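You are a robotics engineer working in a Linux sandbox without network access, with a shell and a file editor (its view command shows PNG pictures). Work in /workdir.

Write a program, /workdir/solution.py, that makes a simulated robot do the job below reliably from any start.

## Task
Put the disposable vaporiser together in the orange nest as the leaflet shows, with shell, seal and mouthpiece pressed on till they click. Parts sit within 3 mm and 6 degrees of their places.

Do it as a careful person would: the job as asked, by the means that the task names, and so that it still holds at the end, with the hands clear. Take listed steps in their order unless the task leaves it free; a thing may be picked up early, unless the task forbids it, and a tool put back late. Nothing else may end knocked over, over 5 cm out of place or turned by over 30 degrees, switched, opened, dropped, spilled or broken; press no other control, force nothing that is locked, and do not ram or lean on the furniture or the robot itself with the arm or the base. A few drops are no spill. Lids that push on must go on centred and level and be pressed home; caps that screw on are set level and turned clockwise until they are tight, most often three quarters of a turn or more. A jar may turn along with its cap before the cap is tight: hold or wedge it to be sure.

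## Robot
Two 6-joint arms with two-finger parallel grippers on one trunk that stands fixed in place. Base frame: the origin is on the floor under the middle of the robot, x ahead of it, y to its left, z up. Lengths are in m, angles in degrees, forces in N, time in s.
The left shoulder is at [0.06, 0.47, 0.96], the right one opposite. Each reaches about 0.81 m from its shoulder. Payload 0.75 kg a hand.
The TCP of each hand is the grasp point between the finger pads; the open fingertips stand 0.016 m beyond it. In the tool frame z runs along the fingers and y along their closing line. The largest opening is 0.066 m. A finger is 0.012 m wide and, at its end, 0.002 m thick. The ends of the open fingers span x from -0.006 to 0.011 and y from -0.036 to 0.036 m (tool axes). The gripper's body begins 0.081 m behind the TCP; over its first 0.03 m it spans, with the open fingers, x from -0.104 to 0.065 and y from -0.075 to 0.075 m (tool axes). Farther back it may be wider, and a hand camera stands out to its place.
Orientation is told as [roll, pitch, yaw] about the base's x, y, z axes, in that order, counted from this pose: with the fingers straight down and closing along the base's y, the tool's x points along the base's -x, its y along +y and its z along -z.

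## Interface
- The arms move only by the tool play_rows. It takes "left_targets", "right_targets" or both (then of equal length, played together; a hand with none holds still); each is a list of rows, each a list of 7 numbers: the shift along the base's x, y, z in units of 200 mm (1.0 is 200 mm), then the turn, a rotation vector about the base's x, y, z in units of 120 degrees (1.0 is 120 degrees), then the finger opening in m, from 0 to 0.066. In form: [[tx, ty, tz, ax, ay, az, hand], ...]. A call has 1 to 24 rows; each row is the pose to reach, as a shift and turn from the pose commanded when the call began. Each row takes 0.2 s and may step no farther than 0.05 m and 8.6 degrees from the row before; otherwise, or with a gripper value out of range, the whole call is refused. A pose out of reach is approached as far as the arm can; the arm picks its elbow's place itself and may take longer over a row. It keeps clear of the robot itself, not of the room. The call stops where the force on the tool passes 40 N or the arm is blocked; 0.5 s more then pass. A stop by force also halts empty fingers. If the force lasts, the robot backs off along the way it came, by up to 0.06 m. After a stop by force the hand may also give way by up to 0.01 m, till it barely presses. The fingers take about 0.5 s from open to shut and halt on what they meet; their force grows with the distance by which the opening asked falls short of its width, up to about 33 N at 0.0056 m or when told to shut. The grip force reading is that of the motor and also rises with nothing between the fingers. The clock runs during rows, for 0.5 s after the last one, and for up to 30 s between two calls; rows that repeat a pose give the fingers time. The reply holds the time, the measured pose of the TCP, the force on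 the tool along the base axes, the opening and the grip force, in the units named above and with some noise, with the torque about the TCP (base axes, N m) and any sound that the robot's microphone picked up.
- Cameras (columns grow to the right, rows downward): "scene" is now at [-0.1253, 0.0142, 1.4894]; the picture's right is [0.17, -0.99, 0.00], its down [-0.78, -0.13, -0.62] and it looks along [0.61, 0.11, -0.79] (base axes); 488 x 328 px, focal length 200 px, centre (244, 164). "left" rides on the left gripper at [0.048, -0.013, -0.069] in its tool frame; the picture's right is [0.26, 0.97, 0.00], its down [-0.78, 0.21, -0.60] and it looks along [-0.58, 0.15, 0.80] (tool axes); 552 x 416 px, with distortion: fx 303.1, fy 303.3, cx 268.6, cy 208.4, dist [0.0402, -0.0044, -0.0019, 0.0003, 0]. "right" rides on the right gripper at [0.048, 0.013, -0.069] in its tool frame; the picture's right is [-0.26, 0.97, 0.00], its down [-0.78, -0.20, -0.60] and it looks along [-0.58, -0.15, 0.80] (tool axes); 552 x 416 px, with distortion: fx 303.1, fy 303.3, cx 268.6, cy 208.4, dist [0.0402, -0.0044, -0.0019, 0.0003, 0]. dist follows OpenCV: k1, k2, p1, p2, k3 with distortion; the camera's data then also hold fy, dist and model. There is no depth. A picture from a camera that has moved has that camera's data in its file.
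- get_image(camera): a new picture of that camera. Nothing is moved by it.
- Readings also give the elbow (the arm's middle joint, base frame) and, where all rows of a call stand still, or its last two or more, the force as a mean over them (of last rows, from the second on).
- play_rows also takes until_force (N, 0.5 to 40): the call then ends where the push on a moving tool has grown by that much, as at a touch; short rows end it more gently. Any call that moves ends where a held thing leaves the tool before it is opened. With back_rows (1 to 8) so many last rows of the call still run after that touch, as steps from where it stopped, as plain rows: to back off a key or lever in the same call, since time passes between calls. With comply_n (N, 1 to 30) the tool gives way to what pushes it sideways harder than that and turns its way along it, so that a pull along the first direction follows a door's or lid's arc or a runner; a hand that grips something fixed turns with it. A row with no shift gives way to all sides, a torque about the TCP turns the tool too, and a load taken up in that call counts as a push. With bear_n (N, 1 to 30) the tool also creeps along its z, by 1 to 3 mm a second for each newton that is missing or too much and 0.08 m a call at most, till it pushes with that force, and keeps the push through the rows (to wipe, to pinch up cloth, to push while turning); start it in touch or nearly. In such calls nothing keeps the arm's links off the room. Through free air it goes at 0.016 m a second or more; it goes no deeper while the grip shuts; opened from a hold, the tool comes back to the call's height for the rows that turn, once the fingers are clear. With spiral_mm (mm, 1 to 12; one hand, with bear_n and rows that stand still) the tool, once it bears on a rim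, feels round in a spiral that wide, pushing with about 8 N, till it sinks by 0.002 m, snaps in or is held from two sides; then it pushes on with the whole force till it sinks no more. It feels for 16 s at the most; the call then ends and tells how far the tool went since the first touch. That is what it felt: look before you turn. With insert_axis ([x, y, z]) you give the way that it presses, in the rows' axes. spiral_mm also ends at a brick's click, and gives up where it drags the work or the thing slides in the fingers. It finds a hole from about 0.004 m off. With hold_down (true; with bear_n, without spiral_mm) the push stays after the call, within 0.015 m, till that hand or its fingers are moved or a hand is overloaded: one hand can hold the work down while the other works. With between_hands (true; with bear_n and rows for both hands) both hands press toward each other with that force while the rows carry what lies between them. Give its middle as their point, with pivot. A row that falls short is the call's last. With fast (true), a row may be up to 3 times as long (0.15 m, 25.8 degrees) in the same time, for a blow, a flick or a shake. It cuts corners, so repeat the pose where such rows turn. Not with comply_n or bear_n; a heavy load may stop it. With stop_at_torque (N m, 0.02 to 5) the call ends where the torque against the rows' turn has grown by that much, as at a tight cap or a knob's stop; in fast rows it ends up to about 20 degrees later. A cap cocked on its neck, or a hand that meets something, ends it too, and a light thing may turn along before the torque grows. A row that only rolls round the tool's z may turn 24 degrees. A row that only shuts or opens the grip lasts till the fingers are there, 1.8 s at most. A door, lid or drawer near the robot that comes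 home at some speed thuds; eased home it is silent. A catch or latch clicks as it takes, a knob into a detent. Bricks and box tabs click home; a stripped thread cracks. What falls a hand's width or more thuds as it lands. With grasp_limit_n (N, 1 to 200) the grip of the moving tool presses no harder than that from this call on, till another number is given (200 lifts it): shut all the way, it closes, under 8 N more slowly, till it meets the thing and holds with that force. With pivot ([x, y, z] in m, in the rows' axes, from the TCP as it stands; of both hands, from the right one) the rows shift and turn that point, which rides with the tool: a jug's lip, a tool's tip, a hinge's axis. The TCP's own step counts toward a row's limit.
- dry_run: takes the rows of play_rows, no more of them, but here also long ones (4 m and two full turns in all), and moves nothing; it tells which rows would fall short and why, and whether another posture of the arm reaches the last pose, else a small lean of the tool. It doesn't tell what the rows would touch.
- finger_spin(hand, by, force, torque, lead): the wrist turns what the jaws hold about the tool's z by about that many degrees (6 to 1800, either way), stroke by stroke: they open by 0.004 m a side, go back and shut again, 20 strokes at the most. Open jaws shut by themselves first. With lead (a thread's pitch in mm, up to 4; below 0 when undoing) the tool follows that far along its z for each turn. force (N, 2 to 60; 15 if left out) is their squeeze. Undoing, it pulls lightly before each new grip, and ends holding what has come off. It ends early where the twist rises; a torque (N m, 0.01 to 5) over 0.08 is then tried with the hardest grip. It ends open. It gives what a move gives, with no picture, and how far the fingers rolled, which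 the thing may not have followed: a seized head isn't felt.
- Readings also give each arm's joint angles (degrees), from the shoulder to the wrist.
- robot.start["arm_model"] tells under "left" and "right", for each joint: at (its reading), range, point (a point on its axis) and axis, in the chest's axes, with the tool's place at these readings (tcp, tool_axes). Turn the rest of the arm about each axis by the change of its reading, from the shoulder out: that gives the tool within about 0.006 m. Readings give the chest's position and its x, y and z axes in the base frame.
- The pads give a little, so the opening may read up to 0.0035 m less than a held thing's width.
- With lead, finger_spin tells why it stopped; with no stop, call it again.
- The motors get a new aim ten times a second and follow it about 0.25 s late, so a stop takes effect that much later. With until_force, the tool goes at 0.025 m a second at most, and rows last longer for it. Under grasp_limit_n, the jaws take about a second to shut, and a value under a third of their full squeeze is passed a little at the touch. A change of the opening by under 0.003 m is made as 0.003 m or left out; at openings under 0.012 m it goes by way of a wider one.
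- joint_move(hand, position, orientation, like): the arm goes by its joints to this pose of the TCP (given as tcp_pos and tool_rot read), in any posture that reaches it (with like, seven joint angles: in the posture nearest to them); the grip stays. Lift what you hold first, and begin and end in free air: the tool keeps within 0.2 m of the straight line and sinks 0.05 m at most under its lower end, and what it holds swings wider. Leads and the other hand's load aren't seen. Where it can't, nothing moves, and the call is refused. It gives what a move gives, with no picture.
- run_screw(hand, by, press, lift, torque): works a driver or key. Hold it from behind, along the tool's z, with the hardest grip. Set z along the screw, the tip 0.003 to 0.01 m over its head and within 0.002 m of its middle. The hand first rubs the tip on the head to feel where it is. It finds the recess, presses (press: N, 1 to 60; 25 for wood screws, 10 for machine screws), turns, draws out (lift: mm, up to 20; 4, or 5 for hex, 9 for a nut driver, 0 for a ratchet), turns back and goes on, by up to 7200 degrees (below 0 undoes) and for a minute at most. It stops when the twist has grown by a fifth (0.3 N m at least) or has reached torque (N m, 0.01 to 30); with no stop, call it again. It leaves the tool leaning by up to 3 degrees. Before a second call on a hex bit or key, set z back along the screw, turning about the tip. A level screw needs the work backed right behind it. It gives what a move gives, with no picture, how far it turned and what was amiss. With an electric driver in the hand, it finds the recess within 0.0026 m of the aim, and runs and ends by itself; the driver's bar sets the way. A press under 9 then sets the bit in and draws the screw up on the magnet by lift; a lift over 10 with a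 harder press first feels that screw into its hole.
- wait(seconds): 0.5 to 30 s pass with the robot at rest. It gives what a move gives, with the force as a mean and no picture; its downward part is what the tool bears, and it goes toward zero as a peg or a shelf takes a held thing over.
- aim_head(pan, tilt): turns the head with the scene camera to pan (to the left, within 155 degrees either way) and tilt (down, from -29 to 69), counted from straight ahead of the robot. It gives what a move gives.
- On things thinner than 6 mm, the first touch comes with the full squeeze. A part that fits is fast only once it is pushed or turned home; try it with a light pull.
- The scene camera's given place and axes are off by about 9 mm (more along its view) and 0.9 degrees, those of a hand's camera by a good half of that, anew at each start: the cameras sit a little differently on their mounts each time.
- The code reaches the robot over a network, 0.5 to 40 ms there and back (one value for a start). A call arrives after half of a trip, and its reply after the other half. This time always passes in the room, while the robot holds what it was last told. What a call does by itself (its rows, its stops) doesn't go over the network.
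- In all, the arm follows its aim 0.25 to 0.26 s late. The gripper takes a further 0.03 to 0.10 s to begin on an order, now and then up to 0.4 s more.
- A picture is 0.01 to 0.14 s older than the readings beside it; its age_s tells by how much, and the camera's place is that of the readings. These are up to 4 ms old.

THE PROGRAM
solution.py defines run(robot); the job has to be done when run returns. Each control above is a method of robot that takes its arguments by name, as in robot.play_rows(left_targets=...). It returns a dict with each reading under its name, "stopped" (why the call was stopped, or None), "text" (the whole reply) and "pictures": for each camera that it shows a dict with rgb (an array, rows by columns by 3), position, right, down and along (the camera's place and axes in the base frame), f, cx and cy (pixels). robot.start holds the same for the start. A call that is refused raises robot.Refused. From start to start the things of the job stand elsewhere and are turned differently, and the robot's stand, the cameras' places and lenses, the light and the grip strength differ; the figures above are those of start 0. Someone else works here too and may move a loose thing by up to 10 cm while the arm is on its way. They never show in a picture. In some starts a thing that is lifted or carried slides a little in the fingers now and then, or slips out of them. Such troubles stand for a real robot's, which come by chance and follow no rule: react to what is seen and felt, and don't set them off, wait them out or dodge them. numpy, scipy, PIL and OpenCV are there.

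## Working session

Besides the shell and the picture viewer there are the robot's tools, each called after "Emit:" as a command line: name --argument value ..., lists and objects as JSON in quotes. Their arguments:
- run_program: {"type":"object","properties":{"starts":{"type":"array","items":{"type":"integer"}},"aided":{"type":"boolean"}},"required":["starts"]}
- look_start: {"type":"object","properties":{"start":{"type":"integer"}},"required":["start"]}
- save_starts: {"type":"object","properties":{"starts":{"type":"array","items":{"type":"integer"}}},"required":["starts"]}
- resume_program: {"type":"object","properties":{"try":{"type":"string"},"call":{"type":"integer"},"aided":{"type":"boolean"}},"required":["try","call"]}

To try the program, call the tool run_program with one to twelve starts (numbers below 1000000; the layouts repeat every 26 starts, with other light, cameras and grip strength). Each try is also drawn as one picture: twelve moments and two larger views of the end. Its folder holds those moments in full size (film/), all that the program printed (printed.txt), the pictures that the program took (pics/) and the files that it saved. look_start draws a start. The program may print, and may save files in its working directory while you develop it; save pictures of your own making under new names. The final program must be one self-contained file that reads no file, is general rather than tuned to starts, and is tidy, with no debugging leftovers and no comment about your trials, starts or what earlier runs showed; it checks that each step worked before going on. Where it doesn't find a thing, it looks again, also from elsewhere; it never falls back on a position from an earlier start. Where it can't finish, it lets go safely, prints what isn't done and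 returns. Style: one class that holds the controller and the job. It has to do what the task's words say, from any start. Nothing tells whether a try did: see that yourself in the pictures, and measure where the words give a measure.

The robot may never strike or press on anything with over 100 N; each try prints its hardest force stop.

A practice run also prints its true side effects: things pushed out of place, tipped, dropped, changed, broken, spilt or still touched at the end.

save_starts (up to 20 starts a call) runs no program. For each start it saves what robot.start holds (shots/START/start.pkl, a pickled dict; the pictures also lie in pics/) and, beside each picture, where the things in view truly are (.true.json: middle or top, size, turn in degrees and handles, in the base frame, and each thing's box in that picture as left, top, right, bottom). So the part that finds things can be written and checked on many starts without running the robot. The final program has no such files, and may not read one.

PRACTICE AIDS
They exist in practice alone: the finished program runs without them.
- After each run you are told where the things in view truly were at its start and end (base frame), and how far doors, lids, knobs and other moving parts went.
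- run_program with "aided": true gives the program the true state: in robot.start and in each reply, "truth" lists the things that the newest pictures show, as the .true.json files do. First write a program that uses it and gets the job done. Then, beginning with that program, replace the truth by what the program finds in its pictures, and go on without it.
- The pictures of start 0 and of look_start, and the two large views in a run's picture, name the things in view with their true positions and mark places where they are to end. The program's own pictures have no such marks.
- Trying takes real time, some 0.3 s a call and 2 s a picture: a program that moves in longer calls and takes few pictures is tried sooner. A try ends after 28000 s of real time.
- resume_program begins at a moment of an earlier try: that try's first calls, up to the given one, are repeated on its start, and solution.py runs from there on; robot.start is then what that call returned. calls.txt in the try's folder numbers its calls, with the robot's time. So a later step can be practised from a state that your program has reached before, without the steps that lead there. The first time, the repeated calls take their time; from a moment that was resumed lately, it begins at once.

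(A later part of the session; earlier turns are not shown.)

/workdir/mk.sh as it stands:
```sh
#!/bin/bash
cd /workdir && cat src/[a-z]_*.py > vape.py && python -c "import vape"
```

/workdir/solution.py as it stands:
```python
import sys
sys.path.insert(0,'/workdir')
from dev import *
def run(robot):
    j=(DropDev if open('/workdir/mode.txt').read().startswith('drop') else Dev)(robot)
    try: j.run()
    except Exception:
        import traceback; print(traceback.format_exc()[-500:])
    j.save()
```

```bash
cd /workdir; cat src/h_work.py; cat dev.py; cat lg.sh raw.py ed.py
```

```text
    # ---- handling

    def gap(self, hand):
        return self.reading[f'{hand}_finger_gap']

    def take(self, name, routes):
        """Pick a part up."""
        hand, grasp, width = self.choose_grasp(name, routes)
        self.set_grip(hand, width + TAKE_GAP)
        self.travel(hand, self.joints(hand, self.where(name) @ grasp @ shift(z=-HOVER)))
        planned = self.where(name)
        for back in (HOVER / 2, 4 * MM):
            if not self.look(hand, name) or norm(between(planned, self.where(name)) / spread(8, 10)) > 1:
                raise Hitch(f'the {name} is not where it was')
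            pose = self.where(name) @ grasp @ shift(z=-back)
            self.glide(hand, pose)
            self.steer(hand, pose, .5)
        self.look(hand, name)
        self.settle(hand, self.where(name) @ grasp, MM)
        self.tried[name].append((hand, grasp))
        self.set_grip(hand, 0)
        if not -6 * MM < self.gap(hand) - width < 4 * MM:
            self.open_up(hand, width + TAKE_GAP)
            raise Hitch(f'the {name} was missed')
        held, rise = inv(self.tool(hand)) @ self.where(name), self.rise_for(name)
        across = max(np.vstack([held[:3, :3].T, -held[:3, :3].T]), key=lambda axis: axis[Y])
        squaring = np.r_[0, -held[Y, 3], 0, np.cross(across, [0, .7, 0])]
        deviations = spread(np.array([1, .5, 1]), np.array([1.5, 1, 1.5])) + .5 * np.abs(squaring)
        self.believe(name, nudge(held, squaring), deviations, hand)
        self.glide(hand, shift(z=rise) @ self.tool(hand))
        self.check_hold(name)

    def rise_for(self, name):
        """How far a part has to go straight up to be free of the nest or whatever it stands in."""
        place, part = self.where(name)[:3, 3], PARTS[name]
        return max(30 * MM, (part.seat[Z, 3] + part.rims[0] + 10 * MM - place[Z]) * (norm(place[:2]) < 15 * MM))

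    def check_hold(self, name):
        """See how a part lies in the fingers by now."""
        hand = self.holder[name]
        if self.gap(hand) < 8 * MM:
            raise Hitch(f'the {name} has left the fingers')
        self.look(hand, name)

    def grip_at(self, name, place):
        """The tool pose that puts a held part at a place."""
        return place @ inv(self.local(name))

    def open_up(self, hand, gap):
        self.set_grip(hand, gap)
        self.glide(hand, self.tool(hand) @ shift(z=-HOVER / 2))

    def let_go(self, name, place):
        hand = self.holder[name]
        self.believe(name, place, spread(.6, .6))
        self.open_up(hand, self.gap(hand) + LEAVE_GAP)

    def lower(self, name, place, start, end, firmness=4):
        """Lower a held part over a place in short steps, feeling for resistance; tells how high it stays."""
        hand = self.holder[name]
        for height in np.linspace(start, end, int((start - end) / (3 * MM)) + 2)[1:]:
            pose = self.grip_at(name, shift(z=height) @ place)
            self.glide(hand, pose)
            lag = (self.tool(hand) - pose)[Z, 3] / MM
            if lag + (self.reading[f'{hand}_wrist_force'][Z] - 2) / 3 > firmness:
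                break
            self.steer(hand, pose, np.array([.3, .3, 0, .3, .3, .3]))
        return (self.where(name) - place)[Z, 3]

    def put_down(self, name, place):
        hand = self.holder[name]
        self.travel(hand, self.joints(hand, self.grip_at(name, shift(z=25 * MM) @ place)))
        self.check_hold(name)
        self.glide(hand, self.grip_at(name, shift(z=8 * MM) @ place))
        self.lower(name, place, 8 * MM, -MM, 3)
        self.let_go(name, place)

    def pass_rim(self, name, seat, rim, goal):
        """Get a held part past a rim and down to the height goal; where it is stopped, lift it and aim anew."""
        hand, above = self.holder[name], rim + 5 * MM
        for attempt, (x, y) in enumerate([(0, 0), (0, 0), (1, 0), (-1, 0), (0, 1), (0, -1)]):
            aim = shift(1.3 * x * MM, 1.3 * y * MM) @ seat
            self.glide(hand, self.grip_at(name, shift(z=above) @ aim))
            self.check_hold(name)
            self.settle(hand, self.grip_at(name, shift(z=above) @ aim), .8 * MM)
            if self.lower(name, aim, above, goal or -3 * MM, 4 + attempt / 3) < goal + 3.5 * MM:
                return
        self.glide(hand, self.grip_at(name, shift(z=PARTS[name].rims[0] + 15 * MM) @ seat))
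        raise Hitch(f'the {name} does not go in')

    def insert(self, name, seat):
        """Line a held part up over its seat and slide it in."""
        hand, rims = self.holder[name], PARTS[name].rims
        self.travel(hand, self.joints(hand, self.grip_at(name, shift(z=rims[0] + 15 * MM) @ seat)))
        self.check_hold(name)
        for rim, goal in zip(rims, [*(rims[1:] + 5 * MM), 0]):
            self.pass_rim(name, seat, rim, goal)
        self.let_go(name, seat)

    def press(self, name):
        """Push on a seated part with the fingertips, ever harder, till it clicks."""
        part, place = PARTS[name], self.where(name)
        gaps = np.full(len(part.presses), part.press_gap)
        cost = np.array([self.effort(name, hand, (shift(z=5 * MM) @ place)[None], part.presses, gaps, 0)[0]
                         for hand in SIDE])
        if cost.min() == np.inf:
            raise Stuck(f'the {name} is out of reach')
        side, k = np.unravel_index(cost.argmin(), cost.shape)
        hand = list(SIDE)[side]
        self.travel(hand, self.joints(hand, shift(z=30 * MM) @ place @ part.presses[k]))
        self.look(hand, name)
        self.set_grip(hand, part.press_gap)
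        self.glide(hand, shift(z=6 * MM) @ self.where(name) @ part.presses[k])
        self.look(hand, name)
        pose = self.where(name) @ part.presses[k]
        self.settle(hand, shift(z=6 * MM) @ pose, .7 * MM)
        self.glide(hand, pose)
        q = self.arms[hand].aim
        frames = links(hand, q)
        lead = joint_torques(hand, frames, (frames[-1] @ shift(z=17 * MM))[:3, 3], [0, 0, -1]) / JOINT_STIFFNESS
        for force in range(4, 35, 3):
            self.follow(hand, [q + force * lead])
            if self.clicked or self.reading[f'{hand}_wrist_force'][Z] > 32:
                break
        self.glide(hand, shift(z=25 * MM) @ pose)
        self.set_grip(hand, WIDE_OPEN)
        if not self.clicked:
            raise Hitch(f'the {name} did not click')

    # ---- the steps

    def seat_of(self, name):
        """The seat that a part is in, or None."""
        return next((seat for seat in self.seats(name)
                     if norm(between(seat, self.where(name)) / spread(3, 6)) < 1), None)

    def recover(self):
        """After a hitch, get a halted arm clear and note a part that has left the fingers."""
        for hand, arm in self.arms.items():
            name = self.held(hand)
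            place = self.where(name) if name else None
            if arm.halted:
                with suppress(Hitch):
                    self.glide(hand, shift(z=self.rise_for(name) if name else 30 * MM) @ self.tool(hand))
                self.take_command(hand)
            if name and self.gap(hand) < 8 * MM:
                if norm(place[:2, 3]) < 15 * MM:
                    place = min(self.seats(name), key=lambda seat: norm(between(seat, place)))
                self.believe(name, place, spread(2, 3))
                self.fallen.add(name)

    def crowds_nest(self, name):
        return norm(self.where(name)[:2, 3]) < 60 * MM

    def advance(self, name, aside):
        """Look what has become of a part and make the next move with it; True when none is left."""
        if not self.holder[name]:
            self.locate(name)
            seat = self.seat_of(name)
            if aside and not self.crowds_nest(name):
                return True
            if seat is not None and PARTS[name].clicks and not self.clicked:
                return self.press(name)
            if seat is not None:
                self.believe(name, seat, spread(.5, .4))
                self.home.append(name)
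                return True
        routes = self.routes(name)
        if not self.holder[name]:
            self.take(name, routes)
        place, home = self.choose_place(name, routes, aside)
        return (self.insert if home else self.put_down)(name, place)

    def move_part(self, name, aside=False):
        """Get a part home, or just aside from the nest."""
        self.clicked, hitches = False, []
        for _ in range(18):
            try:
                if self.advance(name, aside):
                    return
            except Hitch as hitch:
                hitches.append(str(hitch))
                self.recover()
        raise Stuck(f'the {name} could not be fitted ({", ".join(dict.fromkeys(hitches))})')

    def withdraw(self):
        """Lay down whatever is still held and take the hands away."""
        for hand in SIDE:
            with suppress(Stuck, self.robot.Refused):
                self.recover()
                name = self.held(hand)
                if name:
                    self.put_down(name, self.choose_place(name, self.routes(name), aside=True)[0])
        if self.working:
            with suppress(Stuck, self.robot.Refused):
                self.park(self.working)

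    def run(self):
        try:
            self.prepare()
            for name in filter(self.crowds_nest, PARTS):
                self.move_part(name, aside=True)
            for name in PARTS:
                self.move_part(name)
        except (Stuck, self.robot.Refused) as trouble:
            print(f'Stopped, as {trouble}.')
        self.withdraw()
        left = [name for name in PARTS if name not in self.home]
        print(f'Not fitted: {", ".join(left)}.' if left else 'The vaporiser is put together.')


def run(robot):
    VaporiserJob(robot).run()
"""development wrapper: logs overlays and states"""
import sys,os,pickle,time,copy
sys.path.insert(0,'/workdir')
import vape
from vape import *
np.set_printoptions(precision=2,suppress=True,linewidth=200)
U=1/spread(1,1)
NAMES={'end cap':'end cap','core':'filled core','shell':'teal shell','seal':'top seal','mouthpiece':'mouthpiece'}
def overlay(job,hand,pic,names,sc=2,scene=None,gamma=.7,boxes=()):
    im=cv2.resize(np.uint8(255*(pic.rgb[:,:,::-1].clip(0,255)/255)**gamma),None,fx=sc,fy=sc,interpolation=cv2.INTER_CUBIC)
    scene=scene or job.scene(hand); cam=job.camera(hand)
    for n in names:
        if n not in scene: continue
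        e=visible_edges(pic,scene,n,cam)
        if e is None: continue
        for p in (e.pixels+.5)*sc-.5: cv2.circle(im,(int(p[0]*4+.5),int(p[1]*4+.5)),3,(255,0,255),-1,cv2.LINE_AA,2)
    for T,h in boxes:
        c=np.array(list(product(*[(-a,a) for a in h]))); P=carry(inv(cam)@T,c)
        for i in range(8):
            for b in(1,2,4):
                if i&b: continue
                L=np.linspace(P[i],P[i|b],40); L=L[L[:,2]>.03]
                if len(L)>1: cv2.polylines(im,[np.int32(project(pic,L)*sc)],False,(0,255,255),1,cv2.LINE_AA)
    return im
class Tap:
    def __init__(s,r): s.r=r; s.start=r.start; s.Refused=getattr(r,'Refused',Exception); s.shot=None; s.truth={}; s.n=0; s.note(r.start)
    def note(s,rep):
        t=rep.get('truth') or []
        for q in (t.get('things',[]) if isinstance(t,dict) else t): s.truth[q['name']]=q
    def __getattr__(s,k):
        f=getattr(s.r,k)
        def g(**kw):
            rep=f(**kw); s.n+=1; s.note(rep)
            if k=='get_image': s.shot=rep['pictures'][kw['camera']]
            if rep.get('stopped') or any(w in rep['text'].lower() for w in('sound','click','thud','heard','hear ','short')): 
                t='  [c%d %s] '%(s.n,k)+' / '.join(l for l in rep['text'].split('\n') if not l.startswith(('left','right','chest','head pan','clock')))[:300]; open('log.txt','a').write(t+'\n')
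                if 'heard: snap' not in t: print(t[:150])
            return rep
        return g
class Dev(VaporiserJob):
    verbose=False; true_station=None
    def __init__(s,robot):
        super().__init__(Tap(robot)); s.log=[]; s.events=[]; os.makedirs('dbg',exist_ok=True)
    def mem(s): return copy.deepcopy({k:({a:b for a,b in v.items() if a not in('pictures','arm_model','truth')} if k=='reading' else v) for k,v in s.__dict__.items() if k not in('robot','log','events')})
    def snap(s,hand):
        p=super().snap(hand); s.k=getattr(s,'k',-1)+1
        pickle.dump(dict(hand=hand,shot={**s.robot.shot,'rgb':cv2.imencode('.png',s.robot.shot['rgb'])[1]},mem=s.mem(),truth=s.robot.truth,call=s.robot.n),open('dbg/%03d.pkl'%s.k,'wb')); return p
    def match(s,hand,picture,name):
        f=super().match(hand,picture,name); s.fits=getattr(s,'fits',[])+[f]
        if f.points: f.step=between(s.in_view(hand,name),f.pose)
        return f
    def measure(s,hand,picture,name,slack=None):
        s.fits=[]; ok=super().measure(hand,picture,name,slack); F=[f for f in s.fits if f.points]; s.fits=[]
        if F:
            s.events.append(dict(k=s.k,hand=hand,name=name,ok=ok,fits=F,q=s.read_joints(hand)))
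            s.say('  pic%d c%d %s %-10s %s '%(s.k,s.robot.n,hand[0],name,'ok ' if ok else 'BAD')+' || '.join('n%d q%.2f m%.2f s%.1f %s'%(f.points,f.quality,f.merit,f.surprise,np.round(f.step*U,1)) for f in F)+s.err(name))
        return ok
    def say(s,t,loud=False):
        open('log.txt','a').write(t+'\n')
        if loud or s.verbose: print(t)
    def err(s,n):
        if n not in s.holder or NAMES[n] not in s.robot.truth or s.true_station is None: return ''
        t=s.robot.truth[NAMES[n]]; W=s.where(n); tl=np.degrees(np.arccos(W[2,2].clip(-1,1))); dy=(np.degrees(np.arctan2(W[1,0],W[0,0]))-t['yaw']+90)%180-90
        return ' ERR %s y%.0f t%.0f'%(np.round((W[:3,3]-np.array(t['centre'])+s.true_station[:3,3])*1e3,1),dy,tl-t['tilt'])
    def trace(s,k,a):
        n=a[0] if a and isinstance(a[0],str) else None; W=s.where(n) if n in s.holder else None
        s.say('%s %s c%d t%.0f pic%d %s'%(k.upper(),n or '',s.robot.n,s.reading['clock'],getattr(s,'k',0),'' if W is None else '%s at %s tilt%.0f'%(s.holder[n],np.round(W[:3,3]*1e3,1),np.degrees(np.arccos(W[2,2].clip(-1,1))))))
    def recover(s):
        if sys.exc_info()[1]: s.say('HITCH c%d pic%d %s'%(s.robot.n,s.k,sys.exc_info()[1]),True)
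        super().recover()
    def move_part(s,name,aside=False):
        if name in s.home: return
        s.ck(name.replace(' ','')+'_aside'*aside); super().move_part(name,aside)
    def prepare(s):
        if not s.resume(): super().prepare()
    def choose_grasp(s,n,r):
        h,g,w=super().choose_grasp(n,r); T=s.where(n)@g; s.say('  grasp %s lean%.0f w%.0f q%s'%(h,np.degrees(np.arccos(-T[2,2].clip(-1,1))),w*1e3,np.round(s.joints(h,T)/DEG))); return h,g,w
    def glide(s,hand,pose,*a,**k):
        r=super().glide(hand,pose,*a,**k); s.say('    glide c%d miss%s F%s%s'%(s.robot.n,np.round(between(pose,s.tool(hand))*U,1),np.round(s.reading[hand+'_wrist_force']),' TOUCH' if r else '')); return r
    def true(s,name):
        t=s.robot.truth[NAMES[name]]; return shift(*t['centre'])@spin(Z,t['yaw']*DEG)@spin(X,t['tilt']*DEG)
    def ck(s,label):
        pickle.dump(dict(mem=s.mem(),n=s.robot.n,truth=s.robot.truth),open('ck_%s.pkl'%label,'wb')); s.say('CK %s call %d clock %.0f'%(label,s.robot.n,s.reading['clock']))
    def resume(s):
        import glob
        r=s.robot.start
        if r['clock']<1:
            try: c=s.true('core')[:3,3]; s.true_station=shift(c[0]+.01,c[1]-.13,.76)
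            except KeyError: s.true_station=None
            return None
        best=None
        for f in glob.glob('/workdir/runs/*/ck_*.pkl'):
            d=pickle.load(open(f,'rb')); m=d['mem']['reading']; e=abs(m['clock']-r['clock'])*.001+sum(norm(np.subtract(m[h+'_tcp_pos'],r[h+'_tcp_pos'])) for h in SIDE)
            if best is None or e<best[0]: best=(e,f,d)
        e,f,d=best; print('RESUME',f,'%.4f'%e); s.__dict__.update(d['mem']); s.reading=r; s.robot.n=d['n']; s.robot.truth={**d['truth'],**s.robot.truth}; return f.split('ck_')[1][:-4]
    def st(s,label,hand,*names):
        r=s.reading; o='%-8s c%d F%s gap%.1f g%.0f'%(label,s.robot.n,np.round(r[hand+'_wrist_force']).astype(int),r[hand+'_finger_gap']*1e3,r[hand+'_gripper_force'])
        for n in names:
            W=s.where(n); o+=' | %s bel %s yaw%.1f tilt%.1f'%(n[-5:],np.round(W[:3,3]*1e3,1),np.degrees(np.arctan2(W[1,0],W[0,0])),np.degrees(np.arccos(W[2,2].clip(-1,1))))
            t=s.robot.truth.get(NAMES[n])
            if t: o+=' TRUE %s yaw%.1f tilt%.1f'%(np.round((np.array(t['centre'])-s.true_station[:3,3])*1e3,1),t['yaw'],t['tilt'])
        print(o)
    def save(s): pickle.dump(s.events,open('events.pkl','wb'))
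def _wrap(k):
    def g(s,*a,**kw):
        s.trace(k,a); return getattr(VaporiserJob,k)(s,*a,**kw)
    setattr(Dev,k,g)
for _k in ('take','put_down','insert','pass_rim','press','let_go','locate','search'): _wrap(_k)
def load(run,k):
    import glob
    d=pickle.load(open(glob.glob('/workdir/runs/'+('%03d_*'%run if isinstance(run,int) else '%03d_start%d'%run))[0]+'/dbg/%03d.pkl'%k,'rb')); j=VaporiserJob.__new__(VaporiserJob); j.__dict__.update(d['mem']); j.truth=d['truth']; j.__dict__.setdefault('tried',{n:[] for n in PARTS}); j.__dict__.setdefault('fallen',set())
    shot={**d['shot'],'rgb':cv2.imdecode(d['shot']['rgb'],1)}; j.shot=shot
    return j,d['hand'],develop(shot,j.arms[d['hand']].tint)
def grid(ims,cols):
    h=max(i.shape[0] for i in ims); w=max(i.shape[1] for i in ims); S=np.zeros(((len(ims)+cols-1)//cols*h,cols*w,3),np.uint8)
    for k,i in enumerate(ims): r,c=divmod(k,cols); S[r*h:r*h+i.shape[0],c*w:c*w+i.shape[1]]=i
    return S
def report(j):
    for n in j.holder:
        if NAMES[n] not in j.robot.truth: continue
        T=j.true(n); E=j.local('station')@j.where(n); c=j.robot.core0 if hasattr(j.robot,'core0') else None
        T=inv(j.true_station)@T; d=min((between(T@spin(Z,a),j.where(n)) for a in(0,np.pi)),key=lambda d:norm(d[3:])); print('   ERR',n,d*U)
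class DropDev(Dev):
    """practice only: lets each part fall on purpose to exercise the recovery"""
    def take(s,name,routes):
        super().take(name,routes); s.drops=getattr(s,'drops',[])
        if s.drops.count(name)<1:
            s.drops.append(name); h=s.holder[name]; R=np.random.default_rng(int(s.reading['clock']*10))
            for _ in range(200):
                T=nudge(s.tool(h),np.r_[0,0,0,R.normal(size=3)*.35]); T[:3,3]=R.uniform(-.1,-.05),R.uniform(-.15,.15),R.uniform(.08,.15); q=s.joints(h,T)
                if joint_margin(q)>.1 and s.room_for(h,T[None])[0]>.028: break
            s.travel(h,q); s.set_grip(h,WIDE_OPEN); s.set_grip(h,0); raise Hitch('test drop of the '+name)
    def search(s,names,near=None):
        try: super().search(names,near)
        finally:
            for n in names:
                if n in s.fallen:
                    t=s.robot.truth[NAMES[n]]; s.say('FALLEN %s true %s yaw%.0f tilt%.0f%s'%(n,np.round((np.array(t['centre'])-s.true_station[:3,3])*1e3),t['yaw'],t['tilt'],s.err(n)),n not in getattr(s,'told',[])); s.told=getattr(s,'told',[])+[n]
#!/bin/bash
# lg.sh run start from to [all]
f=$(printf "/workdir/runs/%03d_start%d/log.txt" $1 $2)
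awk -v a=${3:-0} -v b=${4:-99999} -v all=${5:-0} '{if(match($0,/[ \[]c[0-9]+ /)){c=substr($0,RSTART+2,RLENGTH-3)+0} if(c>=a&&c<=b){ if(all==2|| (!($0~/ (fixture|fingers) +ok/) && (all==1||!($0~/glide/)))) print}}' $f | sed -E 's/ +/ /g; s/\[ /[/g; s/ \]/]/g; s/-0\. /0 /g; s/([0-9])\. /\1 /g' | cut -c1-200
from dev import *
a=sys.argv[1].split(':'); run=(int(a[0]),int(a[1])); ims=[]; sc=float(sys.argv[3]) if len(sys.argv)>3 else .72
for k in sys.argv[2].split(','):
    j,h,p=load(run,int(k)); im=overlay(j,h,p,list(j.holder) if len(sys.argv)>4 else [],sc=sc); cv2.putText(im,k+h[0],(4,16),0,.6,(0,255,255),2); ims.append(im)
cv2.imwrite('v/a.png',grid(ims,min(len(ims),int(1200/(552*sc)))))
def rep(f,a,b,n=1):
    f='/workdir/src/'+f if not f.startswith('/') else f
    s=open(f).read(); assert s.count(a)>=1,('missing',a[:60]); assert n==0 or s.count(a)==n,('count',s.count(a),a[:60]); open(f,'w').write(s.replace(a,b))
def span(f,a,b,new):
    f='/workdir/src/'+f if not f.startswith('/') else f
    s=open(f).read(); i=s.index(a); k=s.index(b,i+1) if b else len(s); open(f,'w').write(s[:i]+new+s[k:])
```

```bash
cd /workdir; cp solution.py shim.py; ./mk.sh; cp vape.py solution.py; echo dev > mode.txt
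```

```text
(no output)
```

Emit:
run_program --starts '[1,4]'

```text
start 1: the program ran to its end; ended at 843 s after 408 calls; force stops 0; side effects: none; picture: runs/025_start1/film.png
truly, at the start (base frame, m): end cap middle [0.451, 0.314, 0.768], turned -175.0 degrees; filled core middle [0.42, 0.21, 0.806], turned -90.0 degrees; teal shell middle [0.346, 0.04, 0.772], turned 106.0 degrees; top seal middle [0.453, -0.033, 0.771], turned -63.0 degrees; mouthpiece middle [0.396, -0.235, 0.771], turned -121.0 degrees; reject bin middle [0.61, 0.15, 0.802], turned -90.0 degrees; top right parts cabinet drawer middle [0.725, 0.324, 0.929], slid to 0.0 (shut 0.0, open 0.125); belt start key middle [0.54, -0.022, 0.825], slid to -0.0 (shut 0.0, open 0.005); belt stop key middle [0.54, -0.085, 0.825], slid to -0.0 (shut 0.0, open 0.005); counter zero key middle [0.54, -0.148, 0.825], slid to -0.0 (shut 0.0, open 0.005); emergency stop middle [0.533, -0.225, 0.843], slid to -0.0 (shut 0.0, open 0.009); middle right parts cabinet drawer middle [0.725, 0.324, 0.858], slid to 0.0 (shut 0.0, open 0.125); top third parts cabinet drawer middle [0.725, 0.421, 0.929], slid to 0.0 (shut 0.0, open 0.125); main switch of the belt middle [0.648, -0.022, 0.825], turned to 90.0 degrees (shut 0.0, open 90.0); middle third parts cabinet drawer middle [0.725, 0.421, 0.858], slid to 0.0 (shut 0.0, open 0.125); bottom right parts cabinet drawer middle [0.725, 0.324, 0.788], slid to 0.0 (shut 0.0, open 0.125)
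truly, at the end (base frame, m): end cap middle [0.43, 0.08, 0.774], turned 90.0 degrees; teal shell middle [0.43, 0.08, 0.811], turned 90.0 degrees; mouthpiece middle [0.43, 0.08, 0.868], turned 90.0 degrees; test key middle [0.519, -0.397, 0.81], slid to -0.0 (shut 0.0, open 0.005); tester power switch middle [0.573, -0.397, 0.81], turned to 90.0 degrees (shut 0.0, open 90.0); emergency stop middle [0.533, -0.225, 0.843], slid to -0.0 (shut 0.0, open 0.009); top third parts cabinet drawer middle [0.725, 0.421, 0.929], slid to 0.0 (shut 0.0, open 0.125); call lamp switch middle [0.648, -0.25, 0.825], turned to 0.0 degrees (shut 0.0, open 90.0)
truly, parts that move: top right parts cabinet drawer slides from 0 (shut) to 125 (open) mm: 0 at the start, 0 to 0 on the way, 0 at the end; belt start key slides from 0 (shut) to 5 (open) mm: -0 at the start, -0 to -0 on the way, -0 at the end; belt stop key slides from 0 (shut) to 5 (open) mm: -0 at the start, -0 to -0 on the way, -0 at the end; counter zero key slides from 0 (shut) to 5 (open) mm: -0 at the start, -0 to -0 on the way, -0 at the end; emergency stop slides from 0 (shut) to 9 (open) mm: -0 at the start, -0 to -0 on the way, -0 at the end; middle right parts cabinet drawer slides from 0 (shut) to 125 (open) mm: 0 at the start, 0 to 0 on the way, 0 at the end; top third parts cabinet drawer slides from 0 (shut) to 125 (open) mm: 0 at the start, 0 to 0 on the way, 0 at the end; main switch of the belt turns from 0 (shut) to 90 (open) degrees: 90 at the start, 90 to 90 on the way, 90 at the end
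The vaporiser is put together.

start 4: the program ran to its end; ended at 846 s after 431 calls; force stops 0; side effects: none; picture: runs/025_start4/film.png
truly, at the start (base frame, m): end cap middle [0.367, 0.092, 0.768], turned -52.0 degrees; filled core middle [0.42, 0.26, 0.806], turned -90.0 degrees; teal shell middle [0.45, -0.055, 0.772], turned -27.0 degrees; top seal middle [0.291, 0.001, 0.771], turned -102.0 degrees; mouthpiece middle [0.377, -0.164, 0.771], turned 116.0 degrees; belt start key middle [0.54, 0.028, 0.825], slid to -0.0 (shut 0.0, open 0.005); reject bin middle [0.61, 0.2, 0.802], turned -90.0 degrees; belt stop key middle [0.54, -0.035, 0.825], slid to -0.0 (shut 0.0, open 0.005); emergency stop middle [0.533, -0.175, 0.843], slid to -0.0 (shut 0.0, open 0.009); main switch of the belt middle [0.648, 0.028, 0.825], turned to 90.0 degrees (shut 0.0, open 90.0); top right parts cabinet drawer middle [0.725, 0.374, 0.929], slid to 0.0 (shut 0.0, open 0.125); counter zero key middle [0.54, -0.098, 0.825], slid to -0.0 (shut 0.0, open 0.005); middle right parts cabinet drawer middle [0.725, 0.374, 0.858], slid to 0.0 (shut 0.0, open 0.125); belt speed dial middle [0.648, -0.048, 0.825], turned to 70.0 degrees (shut 0.0, open 140.0); top third parts cabinet drawer middle [0.725, 0.471, 0.929], slid to 0.0 (shut 0.0, open 0.125); bottom right parts cabinet drawer middle [0.725, 0.374, 0.788], slid to 0.0 (shut 0.0, open 0.125)
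truly, at the end (base frame, m): end cap middle [0.43, 0.13, 0.774], turned 89.0 degrees; teal shell middle [0.43, 0.13, 0.811], turned 90.0 degrees; mouthpiece middle [0.43, 0.13, 0.868], turned 90.0 degrees; test key middle [0.519, -0.347, 0.81], slid to -0.0 (shut 0.0, open 0.005); tester power switch middle [0.573, -0.347, 0.81], turned to 90.0 degrees (shut 0.0, open 90.0); emergency stop middle [0.533, -0.175, 0.843], slid to -0.0 (shut 0.0, open 0.009); top right parts cabinet drawer middle [0.725, 0.374, 0.929], slid to 0.0 (shut 0.0, open 0.125); top third parts cabinet drawer middle [0.725, 0.471, 0.929], slid to 0.0 (shut 0.0, open 0.125)
truly, parts that move: belt start key slides from 0 (shut) to 5 (open) mm: -0 at the start, -0 to -0 on the way, -0 at the end; belt stop key slides from 0 (shut) to 5 (open) mm: -0 at the start, -0 to -0 on the way, -0 at the end; emergency stop slides from 0 (shut) to 9 (open) mm: -0 at the start, -0 to -0 on the way, -0 at the end; main switch of the belt turns from 0 (shut) to 90 (open) degrees: 90 at the start, 90 to 90 on the way, 90 at the end; top right parts cabinet drawer slides from 0 (shut) to 125 (open) mm: 0 at the start, 0 to 0 on the way, 0 at the end; counter zero key slides from 0 (shut) to 5 (open) mm: -0 at the start, -0 to -0 on the way, -0 at the end; middle right parts cabinet drawer slides from 0 (shut) to 125 (open) mm: 0 at the start, 0 to 0 on the way, 0 at the end; belt speed dial turns from 0 (shut) to 140 (open) degrees: 70 at the start, 70 to 70 on the way, 70 at the end
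The vaporiser is put together.
```

View /workdir/runs/025_start1/film.png

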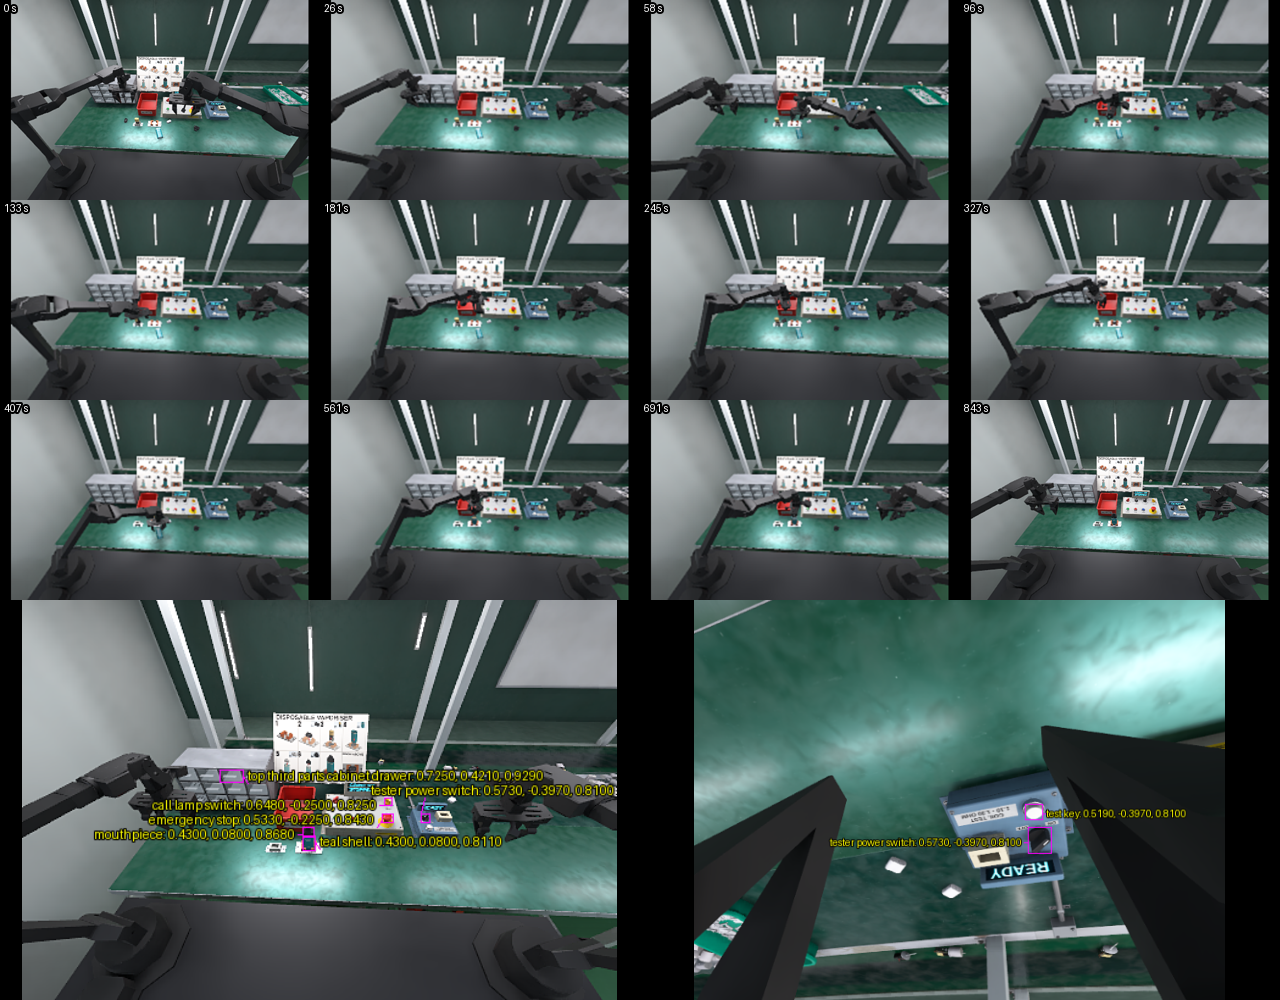

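```bash
cd /workdir; cp vape.py fallback_025.py; ls runs/025_start1 runs/025_start1/film; cat runs/025_start1/calls.txt | sed -n 1,12p | cut -c1-200
```

```text
runs/025_start1:
calls.txt
film
film.png
pics
printed.txt
solution.py

runs/025_start1/film:
00_0s.png
01_26s.png
02_58s.png
03_96s.png
04_133s.png
05_181s.png
06_245s.png
07_327s.png
08_407s.png
09_561s.png
10_691s.png
11_843s.png
1 0.8 s joint_move
2 1.5 s joint_move
3 6.0 s play_rows
4 11.3 s play_rows
5 12.8 s play_rows
6 12.8 s get_image
7 13.1 s get_image
8 18.7 s play_rows
9 20.8 s play_rows
10 20.8 s get_image
11 26.4 s play_rows
12 28.5 s play_rows
```

```bash
cd /workdir; cp shim.py solution.py; echo dev > mode.txt
```

```text
(no output)
```

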